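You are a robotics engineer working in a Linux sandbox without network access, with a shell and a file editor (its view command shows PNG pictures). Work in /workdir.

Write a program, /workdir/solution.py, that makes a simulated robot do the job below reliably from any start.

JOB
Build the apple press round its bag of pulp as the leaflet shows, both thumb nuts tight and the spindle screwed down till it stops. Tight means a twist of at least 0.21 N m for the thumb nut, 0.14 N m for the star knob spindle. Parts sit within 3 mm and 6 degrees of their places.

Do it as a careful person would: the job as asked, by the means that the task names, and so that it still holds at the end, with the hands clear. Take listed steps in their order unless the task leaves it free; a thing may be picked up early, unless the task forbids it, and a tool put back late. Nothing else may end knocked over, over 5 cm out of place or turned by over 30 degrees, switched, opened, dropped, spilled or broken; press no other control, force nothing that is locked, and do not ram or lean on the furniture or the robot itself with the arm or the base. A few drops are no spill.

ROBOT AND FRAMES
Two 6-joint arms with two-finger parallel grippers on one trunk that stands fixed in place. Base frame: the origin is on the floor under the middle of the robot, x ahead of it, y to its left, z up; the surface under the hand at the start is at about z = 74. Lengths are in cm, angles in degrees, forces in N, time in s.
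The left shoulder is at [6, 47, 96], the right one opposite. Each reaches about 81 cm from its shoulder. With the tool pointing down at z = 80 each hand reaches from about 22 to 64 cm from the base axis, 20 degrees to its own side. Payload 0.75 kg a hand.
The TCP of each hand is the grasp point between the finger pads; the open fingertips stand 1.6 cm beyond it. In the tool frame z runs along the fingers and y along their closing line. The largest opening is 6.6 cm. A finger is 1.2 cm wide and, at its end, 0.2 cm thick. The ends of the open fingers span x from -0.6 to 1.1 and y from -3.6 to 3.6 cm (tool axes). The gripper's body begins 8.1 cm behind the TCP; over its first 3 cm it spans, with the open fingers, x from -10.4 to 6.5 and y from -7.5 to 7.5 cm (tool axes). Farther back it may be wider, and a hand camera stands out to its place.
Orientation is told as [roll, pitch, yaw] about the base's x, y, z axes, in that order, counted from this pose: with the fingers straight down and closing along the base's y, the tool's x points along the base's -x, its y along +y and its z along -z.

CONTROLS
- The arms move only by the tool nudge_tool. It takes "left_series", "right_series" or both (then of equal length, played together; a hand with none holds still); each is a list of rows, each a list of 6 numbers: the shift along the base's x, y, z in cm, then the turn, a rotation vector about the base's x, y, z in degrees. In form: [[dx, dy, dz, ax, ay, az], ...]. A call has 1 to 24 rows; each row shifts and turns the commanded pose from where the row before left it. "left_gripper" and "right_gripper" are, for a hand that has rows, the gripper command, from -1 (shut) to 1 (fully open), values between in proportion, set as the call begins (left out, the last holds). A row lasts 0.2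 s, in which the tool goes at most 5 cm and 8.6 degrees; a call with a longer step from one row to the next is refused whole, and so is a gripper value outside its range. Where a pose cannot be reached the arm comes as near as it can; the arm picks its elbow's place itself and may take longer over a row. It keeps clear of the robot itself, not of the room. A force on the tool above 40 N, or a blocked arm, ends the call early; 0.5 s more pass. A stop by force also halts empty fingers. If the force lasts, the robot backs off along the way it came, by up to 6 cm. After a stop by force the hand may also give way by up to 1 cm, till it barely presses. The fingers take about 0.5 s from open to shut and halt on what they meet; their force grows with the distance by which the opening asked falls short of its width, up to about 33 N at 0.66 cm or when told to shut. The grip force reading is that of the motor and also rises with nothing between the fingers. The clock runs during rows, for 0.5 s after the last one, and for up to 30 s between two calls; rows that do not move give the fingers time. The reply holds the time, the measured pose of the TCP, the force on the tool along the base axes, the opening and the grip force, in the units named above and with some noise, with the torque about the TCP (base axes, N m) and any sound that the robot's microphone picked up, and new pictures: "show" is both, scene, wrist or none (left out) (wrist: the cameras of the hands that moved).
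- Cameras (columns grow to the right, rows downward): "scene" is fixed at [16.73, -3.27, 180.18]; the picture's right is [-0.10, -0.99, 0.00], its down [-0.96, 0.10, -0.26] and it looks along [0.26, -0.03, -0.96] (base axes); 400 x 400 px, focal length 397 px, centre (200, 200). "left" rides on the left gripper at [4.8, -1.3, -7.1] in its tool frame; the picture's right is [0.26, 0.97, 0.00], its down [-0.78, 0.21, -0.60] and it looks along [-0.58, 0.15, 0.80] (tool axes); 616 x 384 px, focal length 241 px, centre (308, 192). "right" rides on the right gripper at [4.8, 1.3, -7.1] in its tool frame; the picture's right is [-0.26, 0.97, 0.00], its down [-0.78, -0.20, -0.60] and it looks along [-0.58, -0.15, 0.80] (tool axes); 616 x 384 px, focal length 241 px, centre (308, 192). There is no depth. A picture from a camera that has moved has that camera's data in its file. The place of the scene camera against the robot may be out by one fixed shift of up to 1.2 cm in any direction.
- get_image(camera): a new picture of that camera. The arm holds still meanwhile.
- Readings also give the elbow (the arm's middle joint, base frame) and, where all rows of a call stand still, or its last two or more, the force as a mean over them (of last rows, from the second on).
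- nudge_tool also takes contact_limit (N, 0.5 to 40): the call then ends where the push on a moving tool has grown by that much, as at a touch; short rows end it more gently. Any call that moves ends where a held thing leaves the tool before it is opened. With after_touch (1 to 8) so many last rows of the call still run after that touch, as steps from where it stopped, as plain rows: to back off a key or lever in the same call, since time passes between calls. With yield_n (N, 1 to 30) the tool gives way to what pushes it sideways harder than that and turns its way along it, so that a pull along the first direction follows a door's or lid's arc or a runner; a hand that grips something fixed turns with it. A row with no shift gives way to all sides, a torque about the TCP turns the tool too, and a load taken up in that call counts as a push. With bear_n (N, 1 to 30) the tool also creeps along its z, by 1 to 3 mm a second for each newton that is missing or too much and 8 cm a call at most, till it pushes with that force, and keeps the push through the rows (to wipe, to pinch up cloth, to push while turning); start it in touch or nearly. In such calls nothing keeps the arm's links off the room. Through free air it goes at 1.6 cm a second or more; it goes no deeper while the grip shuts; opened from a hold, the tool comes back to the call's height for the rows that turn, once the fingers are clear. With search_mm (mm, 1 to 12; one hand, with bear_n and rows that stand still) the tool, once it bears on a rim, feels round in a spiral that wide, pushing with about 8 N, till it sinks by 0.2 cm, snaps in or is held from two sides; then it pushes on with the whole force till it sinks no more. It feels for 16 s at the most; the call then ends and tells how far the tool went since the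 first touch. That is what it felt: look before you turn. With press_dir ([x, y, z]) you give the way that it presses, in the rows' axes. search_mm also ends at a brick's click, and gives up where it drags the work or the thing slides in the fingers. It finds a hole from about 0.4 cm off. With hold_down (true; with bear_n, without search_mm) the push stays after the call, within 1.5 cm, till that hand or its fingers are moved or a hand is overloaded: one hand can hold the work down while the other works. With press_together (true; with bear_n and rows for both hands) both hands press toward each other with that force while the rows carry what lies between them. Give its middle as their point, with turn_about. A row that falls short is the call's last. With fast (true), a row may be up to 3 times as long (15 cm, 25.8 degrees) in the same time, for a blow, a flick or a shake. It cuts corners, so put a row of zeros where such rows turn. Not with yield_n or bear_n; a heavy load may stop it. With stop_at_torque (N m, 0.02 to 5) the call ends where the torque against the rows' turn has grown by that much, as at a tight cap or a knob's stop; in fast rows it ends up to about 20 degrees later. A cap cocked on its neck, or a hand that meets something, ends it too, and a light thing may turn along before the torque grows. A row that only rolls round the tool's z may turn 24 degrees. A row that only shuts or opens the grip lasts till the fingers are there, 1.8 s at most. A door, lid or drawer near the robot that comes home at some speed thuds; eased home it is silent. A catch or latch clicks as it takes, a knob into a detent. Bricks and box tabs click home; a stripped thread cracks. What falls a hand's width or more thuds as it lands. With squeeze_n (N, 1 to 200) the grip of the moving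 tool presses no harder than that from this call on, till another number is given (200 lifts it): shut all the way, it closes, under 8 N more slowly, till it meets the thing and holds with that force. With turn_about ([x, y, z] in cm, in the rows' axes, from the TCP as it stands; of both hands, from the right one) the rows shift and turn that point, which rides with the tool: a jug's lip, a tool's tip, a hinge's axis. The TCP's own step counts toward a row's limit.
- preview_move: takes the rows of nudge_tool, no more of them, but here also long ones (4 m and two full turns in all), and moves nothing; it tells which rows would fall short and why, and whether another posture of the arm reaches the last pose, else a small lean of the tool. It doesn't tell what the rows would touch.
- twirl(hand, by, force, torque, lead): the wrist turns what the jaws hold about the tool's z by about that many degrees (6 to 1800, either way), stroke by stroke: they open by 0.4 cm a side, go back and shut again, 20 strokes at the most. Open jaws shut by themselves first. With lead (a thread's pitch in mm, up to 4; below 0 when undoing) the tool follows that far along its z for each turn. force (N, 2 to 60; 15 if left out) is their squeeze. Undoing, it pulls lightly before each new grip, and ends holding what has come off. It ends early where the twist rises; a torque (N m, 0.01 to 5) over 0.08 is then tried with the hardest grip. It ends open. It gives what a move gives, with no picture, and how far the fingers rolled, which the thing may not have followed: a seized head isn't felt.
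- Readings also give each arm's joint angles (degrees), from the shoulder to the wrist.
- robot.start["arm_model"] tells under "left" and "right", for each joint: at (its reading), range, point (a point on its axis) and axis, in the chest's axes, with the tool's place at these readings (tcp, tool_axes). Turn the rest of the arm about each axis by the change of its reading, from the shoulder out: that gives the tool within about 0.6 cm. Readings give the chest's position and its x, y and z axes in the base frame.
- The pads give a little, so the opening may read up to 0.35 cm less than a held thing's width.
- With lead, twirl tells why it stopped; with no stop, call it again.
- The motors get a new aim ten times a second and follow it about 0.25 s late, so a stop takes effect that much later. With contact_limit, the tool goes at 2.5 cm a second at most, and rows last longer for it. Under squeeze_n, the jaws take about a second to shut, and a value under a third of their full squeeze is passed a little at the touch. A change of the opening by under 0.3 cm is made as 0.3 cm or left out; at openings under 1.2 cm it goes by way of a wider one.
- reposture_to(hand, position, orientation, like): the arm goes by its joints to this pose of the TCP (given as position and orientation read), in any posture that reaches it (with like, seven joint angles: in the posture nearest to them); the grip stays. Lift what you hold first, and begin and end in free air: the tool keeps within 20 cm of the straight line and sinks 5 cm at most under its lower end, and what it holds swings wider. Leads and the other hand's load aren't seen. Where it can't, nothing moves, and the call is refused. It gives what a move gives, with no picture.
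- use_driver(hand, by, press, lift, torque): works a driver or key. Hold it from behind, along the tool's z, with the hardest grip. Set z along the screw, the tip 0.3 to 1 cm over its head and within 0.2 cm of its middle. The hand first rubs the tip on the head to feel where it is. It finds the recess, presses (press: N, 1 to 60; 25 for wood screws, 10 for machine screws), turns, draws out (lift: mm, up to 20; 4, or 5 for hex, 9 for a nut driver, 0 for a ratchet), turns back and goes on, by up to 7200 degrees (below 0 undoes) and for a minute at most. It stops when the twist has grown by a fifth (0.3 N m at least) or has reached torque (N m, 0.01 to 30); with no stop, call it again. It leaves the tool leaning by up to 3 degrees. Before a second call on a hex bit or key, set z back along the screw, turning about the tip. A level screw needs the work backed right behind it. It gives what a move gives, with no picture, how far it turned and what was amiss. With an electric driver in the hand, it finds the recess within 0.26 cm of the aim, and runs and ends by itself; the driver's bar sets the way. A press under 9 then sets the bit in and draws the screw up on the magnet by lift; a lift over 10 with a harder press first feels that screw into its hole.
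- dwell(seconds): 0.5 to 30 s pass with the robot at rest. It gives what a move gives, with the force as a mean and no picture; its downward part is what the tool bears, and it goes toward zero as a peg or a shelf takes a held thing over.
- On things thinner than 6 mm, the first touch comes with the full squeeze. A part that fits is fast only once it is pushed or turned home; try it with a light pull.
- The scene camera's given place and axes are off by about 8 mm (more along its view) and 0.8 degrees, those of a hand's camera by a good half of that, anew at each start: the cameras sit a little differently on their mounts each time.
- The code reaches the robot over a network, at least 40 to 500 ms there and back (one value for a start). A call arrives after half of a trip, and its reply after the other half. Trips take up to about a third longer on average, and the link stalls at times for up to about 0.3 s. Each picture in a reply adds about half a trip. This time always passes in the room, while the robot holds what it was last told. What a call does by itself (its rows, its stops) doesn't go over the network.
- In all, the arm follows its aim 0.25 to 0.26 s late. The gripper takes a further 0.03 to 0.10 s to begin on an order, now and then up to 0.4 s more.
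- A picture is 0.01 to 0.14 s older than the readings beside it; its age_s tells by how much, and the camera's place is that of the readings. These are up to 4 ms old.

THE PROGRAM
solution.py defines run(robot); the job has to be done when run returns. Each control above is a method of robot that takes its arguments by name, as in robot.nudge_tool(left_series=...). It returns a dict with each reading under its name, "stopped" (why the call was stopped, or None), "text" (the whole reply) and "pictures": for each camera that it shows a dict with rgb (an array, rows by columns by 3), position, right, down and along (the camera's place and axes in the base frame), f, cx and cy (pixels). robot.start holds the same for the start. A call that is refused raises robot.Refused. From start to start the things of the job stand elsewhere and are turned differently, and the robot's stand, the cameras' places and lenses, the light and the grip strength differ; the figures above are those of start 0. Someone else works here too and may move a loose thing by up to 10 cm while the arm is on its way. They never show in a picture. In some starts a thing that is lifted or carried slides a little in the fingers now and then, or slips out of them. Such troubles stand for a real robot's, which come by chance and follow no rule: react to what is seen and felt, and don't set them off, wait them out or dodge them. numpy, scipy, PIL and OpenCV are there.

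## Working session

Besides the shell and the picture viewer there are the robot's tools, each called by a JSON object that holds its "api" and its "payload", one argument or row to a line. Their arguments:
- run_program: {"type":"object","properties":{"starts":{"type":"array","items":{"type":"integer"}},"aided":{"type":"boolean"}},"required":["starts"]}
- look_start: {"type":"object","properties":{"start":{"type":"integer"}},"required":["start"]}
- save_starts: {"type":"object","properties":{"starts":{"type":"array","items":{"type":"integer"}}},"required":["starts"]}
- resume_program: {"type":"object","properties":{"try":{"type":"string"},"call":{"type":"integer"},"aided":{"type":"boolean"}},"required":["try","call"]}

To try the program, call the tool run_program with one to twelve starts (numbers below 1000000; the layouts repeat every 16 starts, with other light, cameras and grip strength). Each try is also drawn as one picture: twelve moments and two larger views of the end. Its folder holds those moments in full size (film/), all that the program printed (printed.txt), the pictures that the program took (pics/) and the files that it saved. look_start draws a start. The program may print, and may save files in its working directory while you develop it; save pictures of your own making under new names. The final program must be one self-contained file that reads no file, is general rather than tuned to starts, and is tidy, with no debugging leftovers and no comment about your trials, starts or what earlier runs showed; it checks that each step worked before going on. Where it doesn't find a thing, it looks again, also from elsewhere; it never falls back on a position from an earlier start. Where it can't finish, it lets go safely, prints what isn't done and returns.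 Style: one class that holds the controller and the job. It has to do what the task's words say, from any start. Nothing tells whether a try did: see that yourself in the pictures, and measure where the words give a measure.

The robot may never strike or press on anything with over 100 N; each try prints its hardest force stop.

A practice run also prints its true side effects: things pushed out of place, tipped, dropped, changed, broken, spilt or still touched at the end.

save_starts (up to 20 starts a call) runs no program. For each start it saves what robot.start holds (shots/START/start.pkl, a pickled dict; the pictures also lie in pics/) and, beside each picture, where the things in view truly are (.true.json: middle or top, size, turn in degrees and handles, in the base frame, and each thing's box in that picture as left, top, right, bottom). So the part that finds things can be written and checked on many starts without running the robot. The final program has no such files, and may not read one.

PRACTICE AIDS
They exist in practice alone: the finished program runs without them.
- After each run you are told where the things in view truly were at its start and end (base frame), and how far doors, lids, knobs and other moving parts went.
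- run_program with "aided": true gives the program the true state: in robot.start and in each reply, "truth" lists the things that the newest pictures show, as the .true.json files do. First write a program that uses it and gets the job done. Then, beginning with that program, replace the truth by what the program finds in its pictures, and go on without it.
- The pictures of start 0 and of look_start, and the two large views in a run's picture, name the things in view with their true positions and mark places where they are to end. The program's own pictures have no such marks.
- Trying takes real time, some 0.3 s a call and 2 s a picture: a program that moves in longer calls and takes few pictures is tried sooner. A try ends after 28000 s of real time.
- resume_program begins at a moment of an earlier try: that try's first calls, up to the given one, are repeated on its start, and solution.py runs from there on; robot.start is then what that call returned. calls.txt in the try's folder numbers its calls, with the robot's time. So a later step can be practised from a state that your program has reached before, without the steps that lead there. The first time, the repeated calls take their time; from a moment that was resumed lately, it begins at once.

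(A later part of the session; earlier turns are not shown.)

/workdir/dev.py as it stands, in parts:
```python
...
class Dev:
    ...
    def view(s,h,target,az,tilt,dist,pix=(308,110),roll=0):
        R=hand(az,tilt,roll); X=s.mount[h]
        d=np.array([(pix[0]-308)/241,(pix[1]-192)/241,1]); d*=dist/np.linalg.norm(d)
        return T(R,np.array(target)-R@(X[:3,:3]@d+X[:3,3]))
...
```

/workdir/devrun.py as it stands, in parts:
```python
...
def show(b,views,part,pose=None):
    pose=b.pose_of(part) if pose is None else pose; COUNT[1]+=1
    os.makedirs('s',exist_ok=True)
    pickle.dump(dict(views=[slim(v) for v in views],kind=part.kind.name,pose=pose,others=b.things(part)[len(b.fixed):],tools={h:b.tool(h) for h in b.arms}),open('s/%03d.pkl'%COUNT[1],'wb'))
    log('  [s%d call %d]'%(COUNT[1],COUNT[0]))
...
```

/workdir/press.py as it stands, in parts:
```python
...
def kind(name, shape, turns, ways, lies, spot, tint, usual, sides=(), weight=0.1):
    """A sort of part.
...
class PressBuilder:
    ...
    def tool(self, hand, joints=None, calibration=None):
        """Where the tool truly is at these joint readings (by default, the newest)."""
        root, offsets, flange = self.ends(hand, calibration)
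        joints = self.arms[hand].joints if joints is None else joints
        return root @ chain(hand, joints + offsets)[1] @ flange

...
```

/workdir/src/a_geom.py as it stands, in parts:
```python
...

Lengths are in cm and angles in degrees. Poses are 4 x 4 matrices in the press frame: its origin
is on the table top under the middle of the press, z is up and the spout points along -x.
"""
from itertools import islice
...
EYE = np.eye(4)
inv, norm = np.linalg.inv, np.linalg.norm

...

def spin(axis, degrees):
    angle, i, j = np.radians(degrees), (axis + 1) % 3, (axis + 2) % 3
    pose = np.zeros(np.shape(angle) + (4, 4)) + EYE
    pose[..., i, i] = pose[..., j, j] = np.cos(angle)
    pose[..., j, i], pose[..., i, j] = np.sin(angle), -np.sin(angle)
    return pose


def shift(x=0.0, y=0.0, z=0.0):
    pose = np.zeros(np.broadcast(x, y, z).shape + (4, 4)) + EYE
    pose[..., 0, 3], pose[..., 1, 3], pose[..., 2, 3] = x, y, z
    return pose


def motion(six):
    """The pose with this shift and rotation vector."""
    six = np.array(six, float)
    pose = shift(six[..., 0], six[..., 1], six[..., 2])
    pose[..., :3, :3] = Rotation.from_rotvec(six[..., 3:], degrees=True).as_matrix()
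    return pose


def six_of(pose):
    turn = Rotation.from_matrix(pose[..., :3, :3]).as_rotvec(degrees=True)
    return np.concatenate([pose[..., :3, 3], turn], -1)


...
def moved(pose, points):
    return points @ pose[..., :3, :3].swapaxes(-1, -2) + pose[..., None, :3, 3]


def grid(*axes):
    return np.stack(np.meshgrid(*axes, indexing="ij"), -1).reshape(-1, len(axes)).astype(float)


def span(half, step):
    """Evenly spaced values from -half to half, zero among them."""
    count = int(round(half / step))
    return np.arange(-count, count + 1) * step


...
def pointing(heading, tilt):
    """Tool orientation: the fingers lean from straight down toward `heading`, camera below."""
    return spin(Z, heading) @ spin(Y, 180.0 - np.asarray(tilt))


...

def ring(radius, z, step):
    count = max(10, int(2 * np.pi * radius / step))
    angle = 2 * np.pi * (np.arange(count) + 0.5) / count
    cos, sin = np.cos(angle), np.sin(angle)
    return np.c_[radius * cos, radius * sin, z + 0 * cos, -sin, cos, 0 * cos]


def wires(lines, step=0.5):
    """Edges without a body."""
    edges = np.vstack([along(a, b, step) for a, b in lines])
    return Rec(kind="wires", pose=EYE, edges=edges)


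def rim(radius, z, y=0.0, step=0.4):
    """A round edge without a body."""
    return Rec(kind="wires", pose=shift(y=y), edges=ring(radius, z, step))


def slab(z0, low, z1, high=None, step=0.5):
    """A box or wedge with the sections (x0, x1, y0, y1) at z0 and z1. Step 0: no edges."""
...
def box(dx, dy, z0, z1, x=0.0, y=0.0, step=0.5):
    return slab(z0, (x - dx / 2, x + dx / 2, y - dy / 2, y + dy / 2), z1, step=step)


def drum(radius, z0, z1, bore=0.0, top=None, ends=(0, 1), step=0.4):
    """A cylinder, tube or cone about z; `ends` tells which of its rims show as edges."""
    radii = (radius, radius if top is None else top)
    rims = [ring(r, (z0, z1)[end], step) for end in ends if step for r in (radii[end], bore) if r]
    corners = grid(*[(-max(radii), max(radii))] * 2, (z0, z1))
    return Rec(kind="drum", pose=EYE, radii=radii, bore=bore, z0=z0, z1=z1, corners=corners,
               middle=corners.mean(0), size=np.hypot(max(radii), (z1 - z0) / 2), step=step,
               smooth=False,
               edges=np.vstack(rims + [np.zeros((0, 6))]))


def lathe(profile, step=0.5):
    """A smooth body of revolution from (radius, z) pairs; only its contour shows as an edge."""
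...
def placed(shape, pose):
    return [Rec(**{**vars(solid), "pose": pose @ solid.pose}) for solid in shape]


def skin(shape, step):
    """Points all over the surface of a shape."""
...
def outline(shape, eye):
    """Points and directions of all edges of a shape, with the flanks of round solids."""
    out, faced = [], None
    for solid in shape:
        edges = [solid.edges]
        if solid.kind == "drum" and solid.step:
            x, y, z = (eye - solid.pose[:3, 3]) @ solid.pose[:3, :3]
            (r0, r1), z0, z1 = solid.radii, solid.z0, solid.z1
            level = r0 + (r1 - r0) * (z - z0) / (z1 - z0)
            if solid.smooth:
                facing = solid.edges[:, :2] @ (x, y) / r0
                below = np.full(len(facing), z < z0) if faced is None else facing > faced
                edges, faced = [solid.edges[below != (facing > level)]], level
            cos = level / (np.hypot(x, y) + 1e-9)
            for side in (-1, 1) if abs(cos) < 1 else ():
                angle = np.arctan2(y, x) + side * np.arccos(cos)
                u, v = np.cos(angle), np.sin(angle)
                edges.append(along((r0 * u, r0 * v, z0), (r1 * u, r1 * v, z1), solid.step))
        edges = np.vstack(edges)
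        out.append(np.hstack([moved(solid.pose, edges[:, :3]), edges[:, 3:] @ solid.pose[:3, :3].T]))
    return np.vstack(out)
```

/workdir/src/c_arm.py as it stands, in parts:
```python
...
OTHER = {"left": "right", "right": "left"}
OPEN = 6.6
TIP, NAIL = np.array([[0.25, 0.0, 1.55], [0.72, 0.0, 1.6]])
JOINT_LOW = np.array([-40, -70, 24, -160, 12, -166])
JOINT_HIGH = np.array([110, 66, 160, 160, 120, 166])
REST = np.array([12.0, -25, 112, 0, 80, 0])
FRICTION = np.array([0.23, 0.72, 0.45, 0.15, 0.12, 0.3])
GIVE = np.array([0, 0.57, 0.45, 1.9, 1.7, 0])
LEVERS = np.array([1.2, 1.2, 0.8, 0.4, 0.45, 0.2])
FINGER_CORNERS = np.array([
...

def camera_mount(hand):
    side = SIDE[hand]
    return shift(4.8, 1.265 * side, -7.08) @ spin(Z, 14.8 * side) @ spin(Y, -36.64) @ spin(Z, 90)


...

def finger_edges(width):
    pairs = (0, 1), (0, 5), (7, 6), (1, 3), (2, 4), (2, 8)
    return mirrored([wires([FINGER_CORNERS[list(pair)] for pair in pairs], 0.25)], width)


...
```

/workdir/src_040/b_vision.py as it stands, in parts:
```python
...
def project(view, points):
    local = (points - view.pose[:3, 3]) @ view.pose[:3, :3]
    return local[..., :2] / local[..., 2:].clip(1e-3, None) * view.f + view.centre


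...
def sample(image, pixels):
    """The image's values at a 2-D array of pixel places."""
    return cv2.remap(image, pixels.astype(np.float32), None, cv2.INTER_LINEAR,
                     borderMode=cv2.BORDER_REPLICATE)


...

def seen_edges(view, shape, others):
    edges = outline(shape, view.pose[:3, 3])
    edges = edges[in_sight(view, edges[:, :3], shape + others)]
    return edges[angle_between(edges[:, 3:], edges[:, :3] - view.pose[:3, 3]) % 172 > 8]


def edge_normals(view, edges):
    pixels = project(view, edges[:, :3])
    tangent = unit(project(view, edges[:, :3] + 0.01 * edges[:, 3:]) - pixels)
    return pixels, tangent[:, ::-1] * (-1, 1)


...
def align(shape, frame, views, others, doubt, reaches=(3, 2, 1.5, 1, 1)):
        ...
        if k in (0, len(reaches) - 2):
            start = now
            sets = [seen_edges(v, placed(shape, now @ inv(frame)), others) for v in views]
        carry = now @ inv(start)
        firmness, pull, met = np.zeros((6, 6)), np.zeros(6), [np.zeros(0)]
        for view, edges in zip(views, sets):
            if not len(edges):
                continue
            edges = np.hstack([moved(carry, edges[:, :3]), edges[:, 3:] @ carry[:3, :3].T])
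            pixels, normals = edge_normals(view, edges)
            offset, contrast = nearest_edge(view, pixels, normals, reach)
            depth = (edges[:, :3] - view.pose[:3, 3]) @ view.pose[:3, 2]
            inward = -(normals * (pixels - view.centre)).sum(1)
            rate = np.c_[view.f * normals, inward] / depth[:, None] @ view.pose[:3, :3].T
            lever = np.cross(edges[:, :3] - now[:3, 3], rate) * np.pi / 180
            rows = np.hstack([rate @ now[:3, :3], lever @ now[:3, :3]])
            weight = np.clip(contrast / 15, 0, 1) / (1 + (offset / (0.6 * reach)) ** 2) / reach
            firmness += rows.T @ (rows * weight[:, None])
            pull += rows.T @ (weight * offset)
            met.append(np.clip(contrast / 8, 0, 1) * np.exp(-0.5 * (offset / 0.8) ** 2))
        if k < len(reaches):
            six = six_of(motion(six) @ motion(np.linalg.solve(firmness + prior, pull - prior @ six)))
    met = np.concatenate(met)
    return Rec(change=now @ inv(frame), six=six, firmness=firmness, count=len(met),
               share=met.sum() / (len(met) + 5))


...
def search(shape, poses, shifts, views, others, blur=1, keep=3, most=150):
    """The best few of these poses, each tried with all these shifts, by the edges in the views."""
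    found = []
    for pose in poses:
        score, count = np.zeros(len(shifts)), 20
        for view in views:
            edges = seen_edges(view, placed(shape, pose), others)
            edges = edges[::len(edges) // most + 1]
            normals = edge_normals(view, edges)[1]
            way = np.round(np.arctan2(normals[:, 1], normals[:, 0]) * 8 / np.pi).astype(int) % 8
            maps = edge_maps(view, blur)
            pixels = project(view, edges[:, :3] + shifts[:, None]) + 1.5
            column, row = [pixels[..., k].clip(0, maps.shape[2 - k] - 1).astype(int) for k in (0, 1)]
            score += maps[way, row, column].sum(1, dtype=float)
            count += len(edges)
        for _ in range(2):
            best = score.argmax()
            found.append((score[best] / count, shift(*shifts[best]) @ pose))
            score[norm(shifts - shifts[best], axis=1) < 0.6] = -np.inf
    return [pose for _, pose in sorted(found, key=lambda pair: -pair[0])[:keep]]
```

View /workdir/runs/044_start43/film.png

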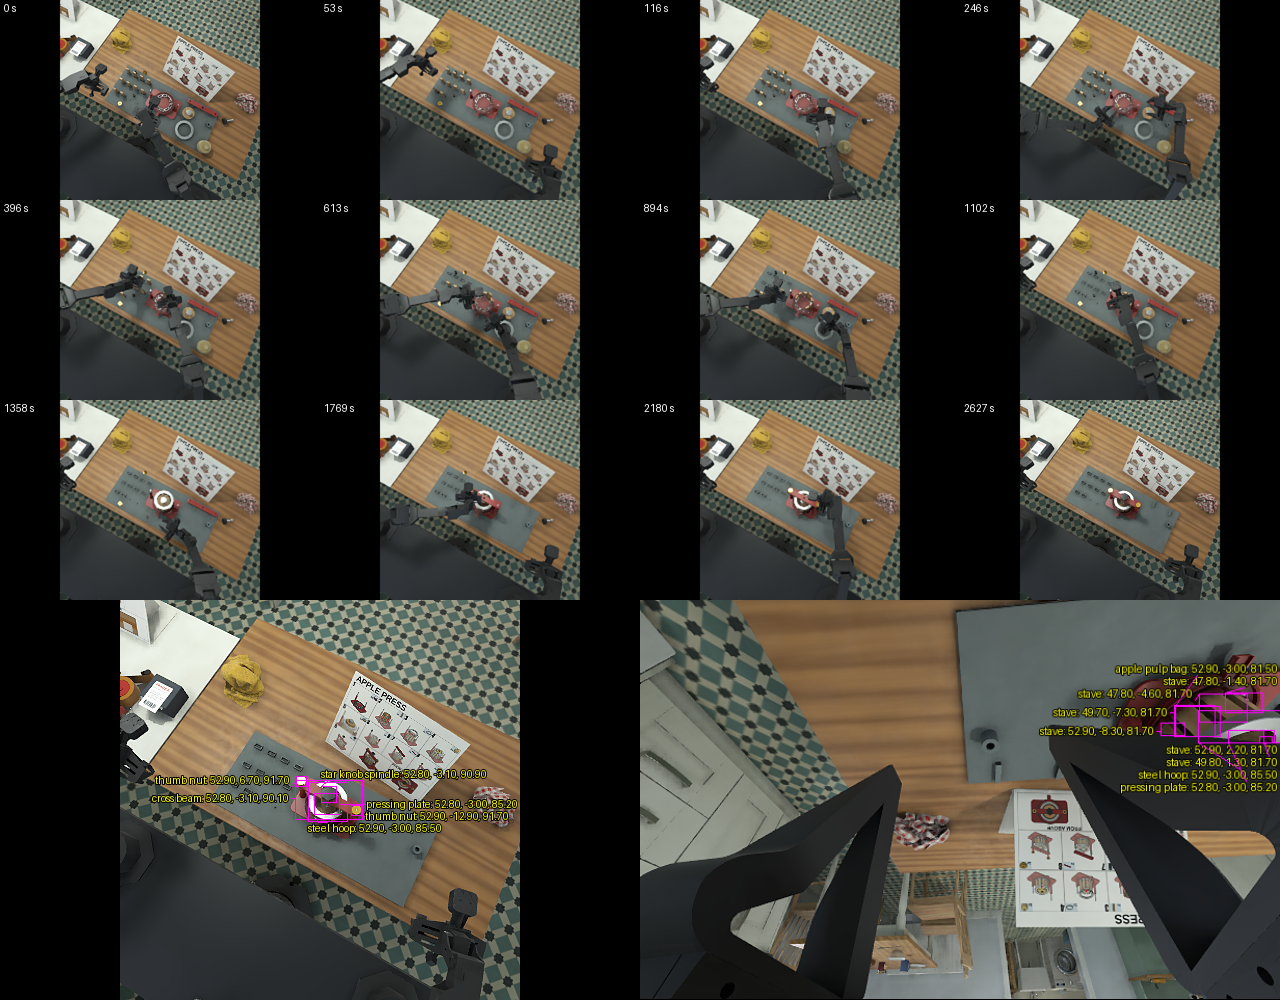

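```bash
cd /workdir; cp -r src src_044; python -m pyflakes --version; python -m pycodestyle --version; python -m black --version; python --version; grep -v "#dbg" press.py | awk 'length>100{print NR": "length": "$0}' | wc -l; grep -v "#dbg" press.py | awk 'length>100{print NR": "$0}'
```

```text
Python 3.13.15
58
246:             return np.where(rate < 0, at, 0).max(0) < np.where(rate >= 0, at, 1).min(0).clip(None, 1)
282:         out.append(np.hstack([moved(solid.pose, edges[:, :3]), edges[:, 3:] @ solid.pose[:3, :3].T]))
317:     return np.log(sample(view.rgb, project(view, points)) + 8.0) @ [[1 / 3, 1, 0], [1 / 3, -1, 1], [1 / 3, 0, -1]]
394:             six = six_of(motion(six) @ motion(np.linalg.solve(firmness + prior, pull - prior @ six)))
429:             column, row = [pixels[..., k].clip(0, maps.shape[2 - k] - 1).astype(int) for k in (0, 1)]
480:     wrist, upper, bend = tool[..., :3, 3] - 20 * tool[..., :3, 2], np.hypot(30, 6), np.arctan2(6, 30)
554: CLEARINGS = [(-14, 5), (-14, -5), (-13, 14), (-11, -15), (-4, 19), (-10, -23), (2, -19), (-13.5, 26), (-10, -32)]
581:     body = points[(abs(points[:, Z] - spot[0]) < spot[2] + 0.6) & (norm(points[:, :2], axis=1) >= spot[1])]
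604:     "hoop", [drum(6.43, 1.4, 1.8, bore=4.66, ends=[1]), rim(6.48, 0), drum(6.48, 0, 1.7, bore=6.1, step=0)],
605:     UPRIGHT, holds(1.82, [0], span(36, 6), [1.2], 0.6, frame=shift(y=5.57)) + holds(1.82, [0], span(36, 6), [1.2], 0.6, frame=shift(y=-5.57)),
609:     + [drum(0.95, 6.0, 8.05, top=1.285, ends=[1])], UPRIGHT, holds(2.35, [0], span(96, 6), [7.2], 0.6),
620:     [STANDING, (90, range(0, 180, 12), 0)], (1.8, 0, 0.7), [(-0.85, 0.05, 0.0), (0.35, 0.08, 0.08)], 0.8, (0, 90))
625:     [(0, range(0, 180, 3), 0), (0, span(30, 3), 1.25)], (0.8, 0, 11), [(-0.05, 0.76, 0.05), (0.4, 0.2, 0.1)], 0.82, weight=1.5)
629:     [STANDING, (180, [0], 0)] + [(tilt, range(0, 360, 20), 0) for tilt in (25, 50, 70, 90)], (1.1, 0, 1.1),
632:     "spindle", [drum(0.45, 0, 5.02, ends=[0], step=0.25), drum(1.06, 5.02, 5.92, ends=[0]), drum(2.2, 5.92, 7.38)],
833:                 if options and any(cause in str(reply["stopped"]) for cause in ("torque", "left the tool")):
852:         return self.send(hand, self.command_for(hand, path[1:]) + arm.trim + FRICTION * push, **options)
874:                              self.clearance(hand, joints, other, load=load, cap=margin + ARM_GAP) - ARM_GAP])
897:                     if was > max(now, CARRY_HEIGHT) and clear(way[k - 1], trial) and clear(trial, way[k + 1]):
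949:         self.call("nudge_tool", **{f"{hand}_series": [[0.0] * 6], f"{hand}_gripper": float(command)},
1055:         fits = [align(placed(edges, start), mount, own, [], [0.5] * 3 + [0.1] * 3, (5, 4, 3, 2, 1, 1))
1076:             poses, how = self.sight_poses(hand, (x, y, 0), heading + span(30, 15), tilt + span(30, 5),
1091:         """Calibrates an arm from scratch, trusting the best fixes first. Tells whether that worked."""
1142:         view.light = usual - 1.28 + cv2.medianBlur(levels.reshape(*CELL_GRID, 3), 45).reshape(-1, 3) / 100
1146:         votes = sum(view.seen * likeness(kind, view.colour - view.light, view.ground) for view in views)
1150:         score, weight = [cv2.filter2D((one / (looks + 0.3)).reshape(CELL_GRID), -1, patch / patch.sum(),
1151:                                       borderType=cv2.BORDER_CONSTANT).ravel() for one in (votes, looks)]
1160:         """Sets of poses and shifts to try: askew where the part was, and at rest on likely spots."""
1179:         worth = [in_sight(view, points, others).mean() / norm(view.pose[:3, 3] - core) for view in views]
1183:             fit = align(placed(kind.shape, start), start @ kind.core, views, others, [0.3] * 3 + [6] * 3,
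1188:                 tint_at(view, body[None])[0, in_sight(view, body, others)] - view.light[cell] for view in views])
1191:             fit.worth = 0.79 * fit.share / kind.usual + 0.3 * (fit.colour - max(gap - 0.3, -gap - 0.8, 0))
1208:         part.sure = found and best.worth > 0.92 - 0.015 * part.looks and len(best.views) > 1 and best.count > 80
1221:                 tools = self.sight_poses(hand, target, span(80, 20), np.arange(-30, 60, 12), (19, 27))[0]
1229:         offers = list(islice((offer for offer in sorted(offers, key=lambda offer: -offer.gain) if self.clearance(
1243:         """Looks for a part from new places: round where it was last seen, then all over the table."""
1264:             fit = self.match(stave, near, stave.pose, [0.1, 0.1, 0.02, 1, 1, 1], [EYE], np.zeros((1, 3)))
1275:         starts = search(edges, shift(21) @ spin(Z, span(30, 1.5)), grid(span(6, 0.3), span(18, 0.4), [0]),
1281:         self.fixed += placed([slab(0, (-0.5, 19, -half, half), 27, (14, 16, -half, half), step=0)], pose)
1304:             self.send(hand, [self.command_for(hand, goal) + arm.trim + active * FRICTION * np.sign(change)])
1357:             ends.append(Rec(poses=poses, drops=drops, rises=one.rise - drops, spare=spare, least=least,
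1372:                     best = Rec(hand=hand, hold=ways[k], cost=totals[k], target=target, spare=taking[1],
1378:                         hand, end.tools[k, j], ways[k].width + end.spare, end.rises[j], obstacles, end.least)
1401:                 place(holder @ shift(z=BOARD_TOP), HOLDER_RIM - BOARD_TOP) for holder in HOLDERS[::-1]]
1447:         tools = self.sight_poses(other, target, span(75, 15), np.arange(-10, 80, 10), (21, 25, 30, 36, 44))[0]
1467:         starts = search(shape, frame @ turns @ inv(frame) @ pose, shifts @ frame[:3, :3].T, views, others,
1485:             fit = self.match(arm.held, views, frame, [0.2, 0.15, 0.2, 3, 4, 3], spin(Y, span(12 * reach, 2)),
1530:         """Lowers the held part into its seat, aiming anew and round about where it lands on the rim."""
1543:                 short = self.glide(hand, shift(z=more) @ aim @ inside, 0.3, aim @ inside, foot) - (0, 0, more)
1550:         """Lowers the held part to this height over its goal. Returns its miss, or None if unseen."""
1573:         return miss is not None and miss[Z] < plan.drop + 0.22 and norm(miss[:2]) < max(plan.target.within, 0.4)
1653:                     good[good] = self.clearance(hand, joints[1, good], things, min(hold.width + WIDE_SPARE, OPEN),
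1662:                         best = Rec(hand=hand, width=hold.width, first=turns[first] @ hold.pose, worth=worth,
1663:                                    length=6 * (last - first), door=6 * (inner[len(inner) // 2] - first))
1674:         angles = np.linspace(start, end, int(abs(end - start) / step + 0.99) + 2 * (start == end) + 1)
1675:         return self.follow(arc.hand, self.joints_for(arc.hand, self.on_arc(arc, part, angles)), **options)
1678:         """Grips a part and turns it on. Returns the angle reached and whether the twist ended that."""
1828:         self.call("nudge_tool", **{f"{hand}_series": [[0, 0, -1.5, 0, 0, 0]] * 20}, contact_limit=12)
python3.13: No module named pyflakes
python3.13: No module named pycodestyle
python3.13: No module named black
```

```bash
cd /workdir; python - <<'EOF'
def edit(p, pairs):
    s=open(p).read()
    for a,b in pairs:
        assert s.count(a)==1,(p,a,s.count(a))
        s=s.replace(a,b)
    open(p,'w').write(s)

edit('src/a_geom.py',[
('''Lengths are in cm and angles in degrees. Poses are 4 x 4 matrices in the press frame: its origin
is on the table top under the middle of the press, z is up and the spout points along -x.
''','''The hand cameras first calibrate both arms on the press and its parts board, then find the parts by
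their colours and edges. Each part is fetched, measured in the fingers, seated under the eye of the
other hand and checked where it rests. The nuts and the spindle are turned till the twist is there.

Lengths are in cm and angles in degrees. Poses are 4 x 4 matrices in the press frame: its origin
is on the table top under the middle of the press, z is up and the spout points along -x.
A step that goes wrong raises RuntimeError and is tried anew; LookupError ends the job.
'''),
('def spin(axis, degrees):\n','def spin(axis, degrees):\n    """The turn about an axis. Like most helpers here, it also takes whole arrays."""\n'),
('def six_of(pose):\n','def six_of(pose):\n    """The shift and the rotation vector of a pose."""\n'),
('def grid(*axes):\n','def grid(*axes):\n    """All combinations of these values, one in each row."""\n'),
('def ring(radius, z, step):\n','def ring(radius, z, step):\n    """Points on a circle about z, and its direction at each."""\n'),
('''               smooth=False,
               edges=np.vstack(rims + [np.zeros((0, 6))]))''','''               smooth=False, edges=np.vstack(rims + [np.zeros((0, 6))]))'''),
('''            return np.where(rate < 0, at, 0).max(0) < np.where(rate >= 0, at, 1).min(0).clip(None, 1)
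''','''            enter, leave = np.where(rate < 0, at, 0).max(0), np.where(rate >= 0, at, 1).min(0)
            return enter < leave.clip(None, 1)
'''),
('''        edges = np.vstack(edges)
        out.append(np.hstack([moved(solid.pose, edges[:, :3]), edges[:, 3:] @ solid.pose[:3, :3].T]))
''','''        out.append(moved_edges(solid.pose, np.vstack(edges)))
'''),
('''def wires(lines, step=0.5):''','''def moved_edges(pose, edges):
    return np.hstack([moved(pose, edges[:, :3]), edges[:, 3:] @ pose[:3, :3].T])


def wires(lines, step=0.5):'''),
])

edit('src/b_vision.py',[
('''    return np.log(sample(view.rgb, project(view, points)) + 8.0) @ [[1 / 3, 1, 0], [1 / 3, -1, 1], [1 / 3, 0, -1]]
''','''    logs = np.log(sample(view.rgb, project(view, points)) + 8.0)
    return logs @ [[1 / 3, 1, 0], [1 / 3, -1, 1], [1 / 3, 0, -1]]
'''),
('def seen_edges(view, shape, others):\n','def seen_edges(view, shape, others):\n    """The edges of a shape that the view shows, but for those seen end on."""\n'),
('def edge_normals(view, edges):\n','def edge_normals(view, edges):\n    """The pixels of these edge points, and the normals of the edges there."""\n'),
('''            edges = np.hstack([moved(carry, edges[:, :3]), edges[:, 3:] @ carry[:3, :3].T])
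''','''            edges = moved_edges(carry, edges)
'''),
('''            six = six_of(motion(six) @ motion(np.linalg.solve(firmness + prior, pull - prior @ six)))
''','''            six = six_of(motion(six) @ motion(solve(firmness + prior, pull - prior @ six)))
'''),
('''            pixels = project(view, edges[:, :3] + shifts[:, None]) + 1.5
            column, row = [pixels[..., k].clip(0, maps.shape[2 - k] - 1).astype(int) for k in (0, 1)]
''','''            pixels = project(view, edges[:, :3] + shifts[:, None]) + 1.5
            column = pixels[..., 0].clip(0, maps.shape[2] - 1).astype(int)
            row = pixels[..., 1].clip(0, maps.shape[1] - 1).astype(int)
'''),
('''    return Rec(change=now @ inv(frame), six=six, firmness=firmness, count=len(met),''','''    return Rec(change=now @ inv(frame), six=six, firmness=firmness, count=len(met),'''),
])
edit('src/a_geom.py',[('inv, norm = np.linalg.inv, np.linalg.norm','inv, norm, solve = np.linalg.inv, np.linalg.norm, np.linalg.solve')])

edit('src/c_arm.py',[
('''OPEN = 6.6
TIP, NAIL = np.array([[0.25, 0.0, 1.55], [0.72, 0.0, 1.6]])
JOINT_LOW''','''OPEN = 6.6
TIP = np.array([0.25, 0.0, 1.55])  # between the fingertips, in the tool frame
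NAIL = np.array([0.72, 0.0, 1.6])  # their corner on the camera's side
JOINT_LOW'''),
('FRICTION = np.array([0.23, 0.72, 0.45, 0.15, 0.12, 0.3])','FRICTION = np.array([0.23, 0.72, 0.45, 0.15, 0.12, 0.3])  # how far each joint trails its command'),
('GIVE = np.array([0, 0.57, 0.45, 1.9, 1.7, 0])','GIVE = np.array([0, 0.57, 0.45, 1.9, 1.7, 0])  # how soft each joint is under a load'),
('LEVERS = np.array([1.2, 1.2, 0.8, 0.4, 0.45, 0.2])','LEVERS = np.array([1.2, 1.2, 0.8, 0.4, 0.45, 0.2])  # the most that a degree moves the hand'),
('''    wrist, upper, bend = tool[..., :3, 3] - 20 * tool[..., :3, 2], np.hypot(30, 6), np.arctan2(6, 30)
''','''    wrist = tool[..., :3, 3] - 20 * tool[..., :3, 2]
    upper, bend = np.hypot(30, 6), np.arctan2(6, 30)
'''),
('def camera_mount(hand):\n','def camera_mount(hand):\n    """The nominal pose of a hand\'s camera in the tool frame."""\n'),
('def finger_edges(width):\n','def finger_edges(width):\n    """The edges of the fingers that the hand\'s own camera sees."""\n'),
])
EOF
cat > src/d_kit.py <<'EOF'

# ---------------------------------------------------------------- the kit

TABLE_HEIGHT = 74.0
TABLE = (-22.0, 60.0, -80.0, 75.0)
BOARD, BOARD_TOP = (-18.0, 14.0, -39.0, 39.0), 0.85
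WOOD = np.array([0.09, 0.32, 0.31])  # the table's tint against the board's
POST_Y, POST_SHOULDER, ROD_TOP = 9.8, 11.68, 18.5
SOCKETS = [spin(Z, 90 + 36 * k) @ shift(5.3) for k in range(10)]
SOCKET_RIM, SOCKET_FLOOR = 4.7, 3.5
SOCKET_ORDER = (7, 8, 6, 9, 5, 0, 4, 1, 3, 2)  # from the far side to the near one
HOLDERS = [shift(x, y) for x in (8.5, 0, -8.5) for y in (34, 28.2, 22.4, 16.6) if x >= 0 or y > 25]
HOLDER_RIM = 2.27
CUP = shift(1.9, -34.5)  # the spindle's holder on the board
CLEARINGS = [(-14, 5), (-14, -5), (-13, 14), (-11, -15), (-4, 19), (-10, -23), (2, -19),
             (-13.5, 26), (-10, -32)]  # spots on the board to change a hold at, where free
LEAFLET = [(0, -21, 0.3), (0, 21, 0.3), (14.2, 21, 26.4), (14.2, -21, 26.4)]
ANY_TURN = spin(Z, np.arange(0, 360, 10.0))
HALF_TURNS = ANY_TURN[::18]
STANDING, UPSIDE_DOWN = (0, [0], 0), (180, [0], 0)


def holds(width, yaws, tilts, heights, depth, price=0.0, frame=EYE):
    """Ways to hold a part: the fingertips reach `depth` beyond a point this high in `frame`."""
    yaw, tilt, height = grid(yaws, tilts, heights).T
    poses = frame @ shift(z=height) @ pointing(yaw, tilt) @ shift(-TIP[X], 0, depth - TIP[Z])
    return [Rec(pose=pose, width=width, price=price + min(abs(lean) / 45, 2) ** 2)
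            for pose, lean in zip(poses, tilt)]


def new_kind(name, shape, turns, ways, lies, spot, tint, usual, sides=(), weight=0.1):
    """A sort of part.

    `turns` leave it looking the same. `lies` are the tilts, headings and heights that it may rest
    at. `spot` is the height and the radii of the patch that shows its `tint`: its colour against
    the board's, and the spread of that. `usual` is the share of its edges that pictures show.
    `sides` are the headings at which it may be laid on its side. `weight` is about how far it
    pulls the hand down.
    """
    points, (level, inner, outer) = skin(shape, 0.45), spot

    def resting(tilt, headings, height):
        pose = spin(Y, tilt) @ shift(z=-level)
        return spin(Z, list(headings)) @ shift(z=height - moved(pose, points)[:, Z].min()) @ pose

    body = points[(abs(points[:, Z] - level) < outer + 0.6) & (norm(points[:, :2], axis=1) >= inner)]
    return Rec(name=name, shape=shape, skin=points, turns=turns, holds=ways, weight=weight,
               rests=np.vstack([resting(*lie) for lie in lies]), sides=resting(90, sides, 0),
               middle=shift(z=points[:, Z].max() / 2), core=shift(z=level), radii=(inner, outer),
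               body=body[::len(body) // 200 + 1] * (0.9, 0.9, 1), tint=np.array(tint), usual=usual)


def either_way_up(turns, length):
    return np.vstack([turns, shift(z=length) @ spin(X, 180) @ turns])


STAVE = new_kind(
    "stave", [box(0.98, 2.37, 0, 8.5, step=0.3)], either_way_up(HALF_TURNS, 8.5),
    ways=holds(0.98, [90], span(60, 6), [7.5], 0.7)
    + holds(2.37, [0], span(78, 6), [7.5], 0.6, 0.3)
    + holds(2.37, [0], span(60, 6), [7.95], 0.4, 0.8)
    + holds(2.56, [-22.5, 22.5], span(54, 6), [7.5], 0.5, 1.5)
    + holds(2.56, [-22.5, 22.5], span(54, 6), [7.95], 0.4, 2.0)
    + holds(2.37, [0], (-110, -90, -70, -50, 50, 70, 90, 110), [4.25, 6.0], 0.3, 2.0)
    + holds(0.98, [90], (-110, -90, -75, 75, 90, 110), [6.5], 0.6, 2.0),
    lies=[(0, range(0, 180, 15), 0), (90, range(0, 180, 6), 0)], sides=(0, 90),
    spot=(4.25, 0, 2.5), tint=[(0.4, 0.3, 0.28), (0.35, 0.06, 0.08)], usual=0.8)
HOOP = new_kind(
    "hoop", [drum(6.43, 1.4, 1.8, bore=4.66, ends=[1]), rim(6.48, 0),
             drum(6.48, 0, 1.7, bore=6.1, step=0)], ANY_TURN,
    ways=holds(1.82, [0], span(36, 6), [1.2], 0.6, frame=shift(y=5.57))
    + holds(1.82, [0], span(36, 6), [1.2], 0.6, frame=shift(y=-5.57)),
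    lies=[STANDING], weight=0.4,
    spot=(0.9, 4.8, 6.4), tint=[(0.3, 0.03, 0.0), (0.6, 0.05, 0.05)], usual=0.7)
BAG = new_kind(
    "bag", lathe([(3.7, 0), (4.2, 0.7), (4.2, 4.9), (3.3, 5.6), (1.0, 6.0)])
    + [drum(0.95, 6.0, 8.05, top=1.285, ends=[1])], ANY_TURN,
    ways=holds(2.35, [0], span(96, 6), [7.2], 0.6),
    lies=[STANDING, (11, range(0, 360, 90), 0), (90, range(0, 360, 20), 0)],
    sides=(0, 90, 180, 270), weight=0.8,
    spot=(3.0, 0, 3.8), tint=[(0.25, 0.15, 0.3), (0.35, 0.05, 0.08)], usual=0.66)
PLATE = new_kind(
    "plate", [drum(4.28, 0, 1.48), drum(1.99, 1.48, 3.87, ends=[1])], ANY_TURN,
    ways=holds(4.0, [0], span(42, 6), [3.1], 0.7),
    lies=[STANDING], weight=0.35,
    spot=(1.0, 2.5, 4.0), tint=[(0.4, 0.26, 0.28), (0.3, 0.05, 0.07)], usual=0.73)
SLEEVE = new_kind(
    "sleeve", [drum(0.87, 0, 3.59, bore=0.42, step=0.25)], either_way_up(ANY_TURN, 3.59),
    ways=holds(1.76, [0], span(108, 6), [2.3], 0.45)
    + holds(3.59, [0], span(24, 12), [0], 0.45, 2.0, frame=shift(z=1.8) @ spin(X, 90)),
    lies=[STANDING, (90, range(0, 180, 12), 0)], sides=(0, 90),
    spot=(1.8, 0, 0.7), tint=[(-0.85, 0.05, 0.0), (0.35, 0.08, 0.08)], usual=0.8)
BEAM = new_kind(
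    "beam", [box(3.18, 22.58, 0, 1.58), rim(0.43, 1.58, -POST_Y, 0.25), rim(0.62, 1.58, 0, 0.25),
             rim(0.43, 1.58, POST_Y, 0.25)], HALF_TURNS,
    ways=holds(3.2, [90], span(42, 6), [0.9], 0.55),
    lies=[(0, range(0, 180, 3), 0), (0, span(30, 3), 1.25)], weight=1.5,
    spot=(0.8, 0, 11), tint=[(-0.05, 0.76, 0.05), (0.4, 0.2, 0.1)], usual=0.82)
NUT = new_kind(
    "nut", [drum(1.455, 0.62, 1.7, bore=0.37, step=0.25),
            drum(0.79, 0, 0.62, ends=[0], step=0.25)], ANY_TURN,
    ways=holds(2.9, [0], span(180, 6), [1.15], 0.5),
    lies=[STANDING, UPSIDE_DOWN] + [(tilt, range(0, 360, 20), 0) for tilt in (25, 50, 70, 90)],
    sides=(0, 90, 180, 270),
    spot=(1.1, 0, 1.1), tint=[(-0.25, 0.27, 0.9), (0.6, 0.15, 0.3)], usual=0.78)
SPINDLE = new_kind(
    "spindle", [drum(0.45, 0, 5.02, ends=[0], step=0.25), drum(1.06, 5.02, 5.92, ends=[0]),
                drum(2.2, 5.92, 7.38)], ANY_TURN,
    ways=holds(4.9, [0], span(108, 6), [6.65], 0.6)
    + holds(0.9, [0], (-150, -135, -120, -105, -90, 90, 105, 120, 135, 150), [3.6], 0.5),
    lies=[STANDING, UPSIDE_DOWN] + [(tilt, range(0, 360, 8), 0) for tilt in (90, 75)],
    sides=(0, 90, 180, 270), weight=0.3,
    spot=(6.5, 0, 1.4), tint=[(-0.55, 0.05, 0.0), (0.4, 0.09, 0.09)], usual=0.62)
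ORDER = [STAVE] * 10 + [HOOP, BAG, PLATE, SLEEVE, SLEEVE, BEAM, NUT, NUT, SPINDLE]
STAVE_TOP = shift(z=8.5)

# The height of the part's foot when it is down, the angle between its flats, and the squeeze (N)
# and the twist (N m) that it is tightened with.
NUT_THREAD = Rec(seat=16.87, pitch=0.125, flats=45, squeeze=200, twist=0.3)
SPINDLE_THREAD = Rec(seat=13.2, pitch=0.4, flats=60, squeeze=15, twist=0.22)


def on_board(points):
    return ((points[..., :2] > BOARD[::2]) & (points[..., :2] < BOARD[1::2])).all(-1)


def new_part(kind, pose=None):
    """A part; `sure` tells that the cameras have put its pose beyond doubt."""
    return Rec(kind=kind, pose=pose, sure=False, looks=0)


def place(pose, entry=0.0, drops=(0.0,), within=0.45, loose=False, thread=None):
    """Where a part rests, how high above that it meets its seat, and from where it may be let go.

    A `loose` seat doesn't centre the part.
    """
    return Rec(pose=pose, entry=entry, rise=entry + 1.0, drops=np.array(drops), within=within,
               loose=loose, thread=thread)


def socket_place(k):
    return place(SOCKETS[k] @ shift(z=SOCKET_FLOOR), SOCKET_RIM - SOCKET_FLOOR, (0, 0.4, 0.7), 0.22)


def holder_place(holder):
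    return place(holder @ shift(z=BOARD_TOP), HOLDER_RIM - BOARD_TOP)


def sits(part, where):
    """Whether a part is in this place."""
    turn = six_of(inv(where.pose @ part.kind.turns) @ part.pose)[:, 3:] * (1, 1, 0.4)
    miss = ((part.pose - where.pose) @ part.kind.middle)[:3, 3]
    if where.thread:
        miss[Z] -= np.clip(miss[Z], where.thread.seat - where.pose[Z, 3], 0)
    return norm(miss) < where.within and norm(turn, axis=1).min() < 5.5


def fixtures():
    """The table, the parts board with its holders, the base of the press and two zones to shun."""
    x0, x1, y0, y1 = BOARD
    corners = [(x0, y0, BOARD_TOP), (x1, y0, BOARD_TOP), (x1, y1, BOARD_TOP), (x0, y1, BOARD_TOP)]
    shape = [slab(-4, TABLE, 0, step=0), slab(-1, BOARD, BOARD_TOP, step=0),
             wires(zip(corners, corners[1:] + corners[:1]), 1.5),
             box(14.4, 23.5, 0, 2.0, step=0), box(4, 2.2, 3.0, 4.4, x=-8, step=0),
             drum(7.47, 1.5, 3.3, step=0), drum(7.47, 3.3, 4.37, bore=7.15, step=0),
             rim(7.47, 4.37, step=0.7)]
    for side in (-1, 1):
        shape.append(wires([((-5.2, 11.77 * side, 2.0), (5.2, 11.77 * side, 2.0)),
                            ((7.2 * side, -9.7, 2.0), (7.2 * side, 9.7, 2.0))], 0.8))
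        post = [drum(1.3, 2.0, 4.0, top=0.9, step=0), drum(0.885, 4.0, POST_SHOULDER, ends=[1]),
                drum(0.378, POST_SHOULDER, ROD_TOP - 0.1, ends=[])]
        shape += placed(post, shift(y=POST_Y * side))
    for socket in SOCKETS:
        shape += placed([box(1.6, 3.0, 3.0, SOCKET_RIM, step=0)], socket)
    for holder in HOLDERS:
        shape += placed([box(1.72, 3.17, BOARD_TOP, HOLDER_RIM, step=0.8)], holder)
    shape += placed([drum(1.6, BOARD_TOP, 3.8, bore=0.7, ends=[1])], CUP)
    shape += [box(0.56, 0.56, BOARD_TOP, 2.1, -8.8, y, step=0) for y in (16.7, 22.5)]
    shape += [box(5.6, 1.4, BOARD_TOP, 2.1, 10.5, y, step=0) for y in (-19.5, -32.5)]
    far_corners = [box(26, 28, 0, 10, 32, 57, step=0), box(24, 28, 0, 7, 34, -59, step=0)]
    return shape + far_corners
EOF
```

```text
(no output)
```

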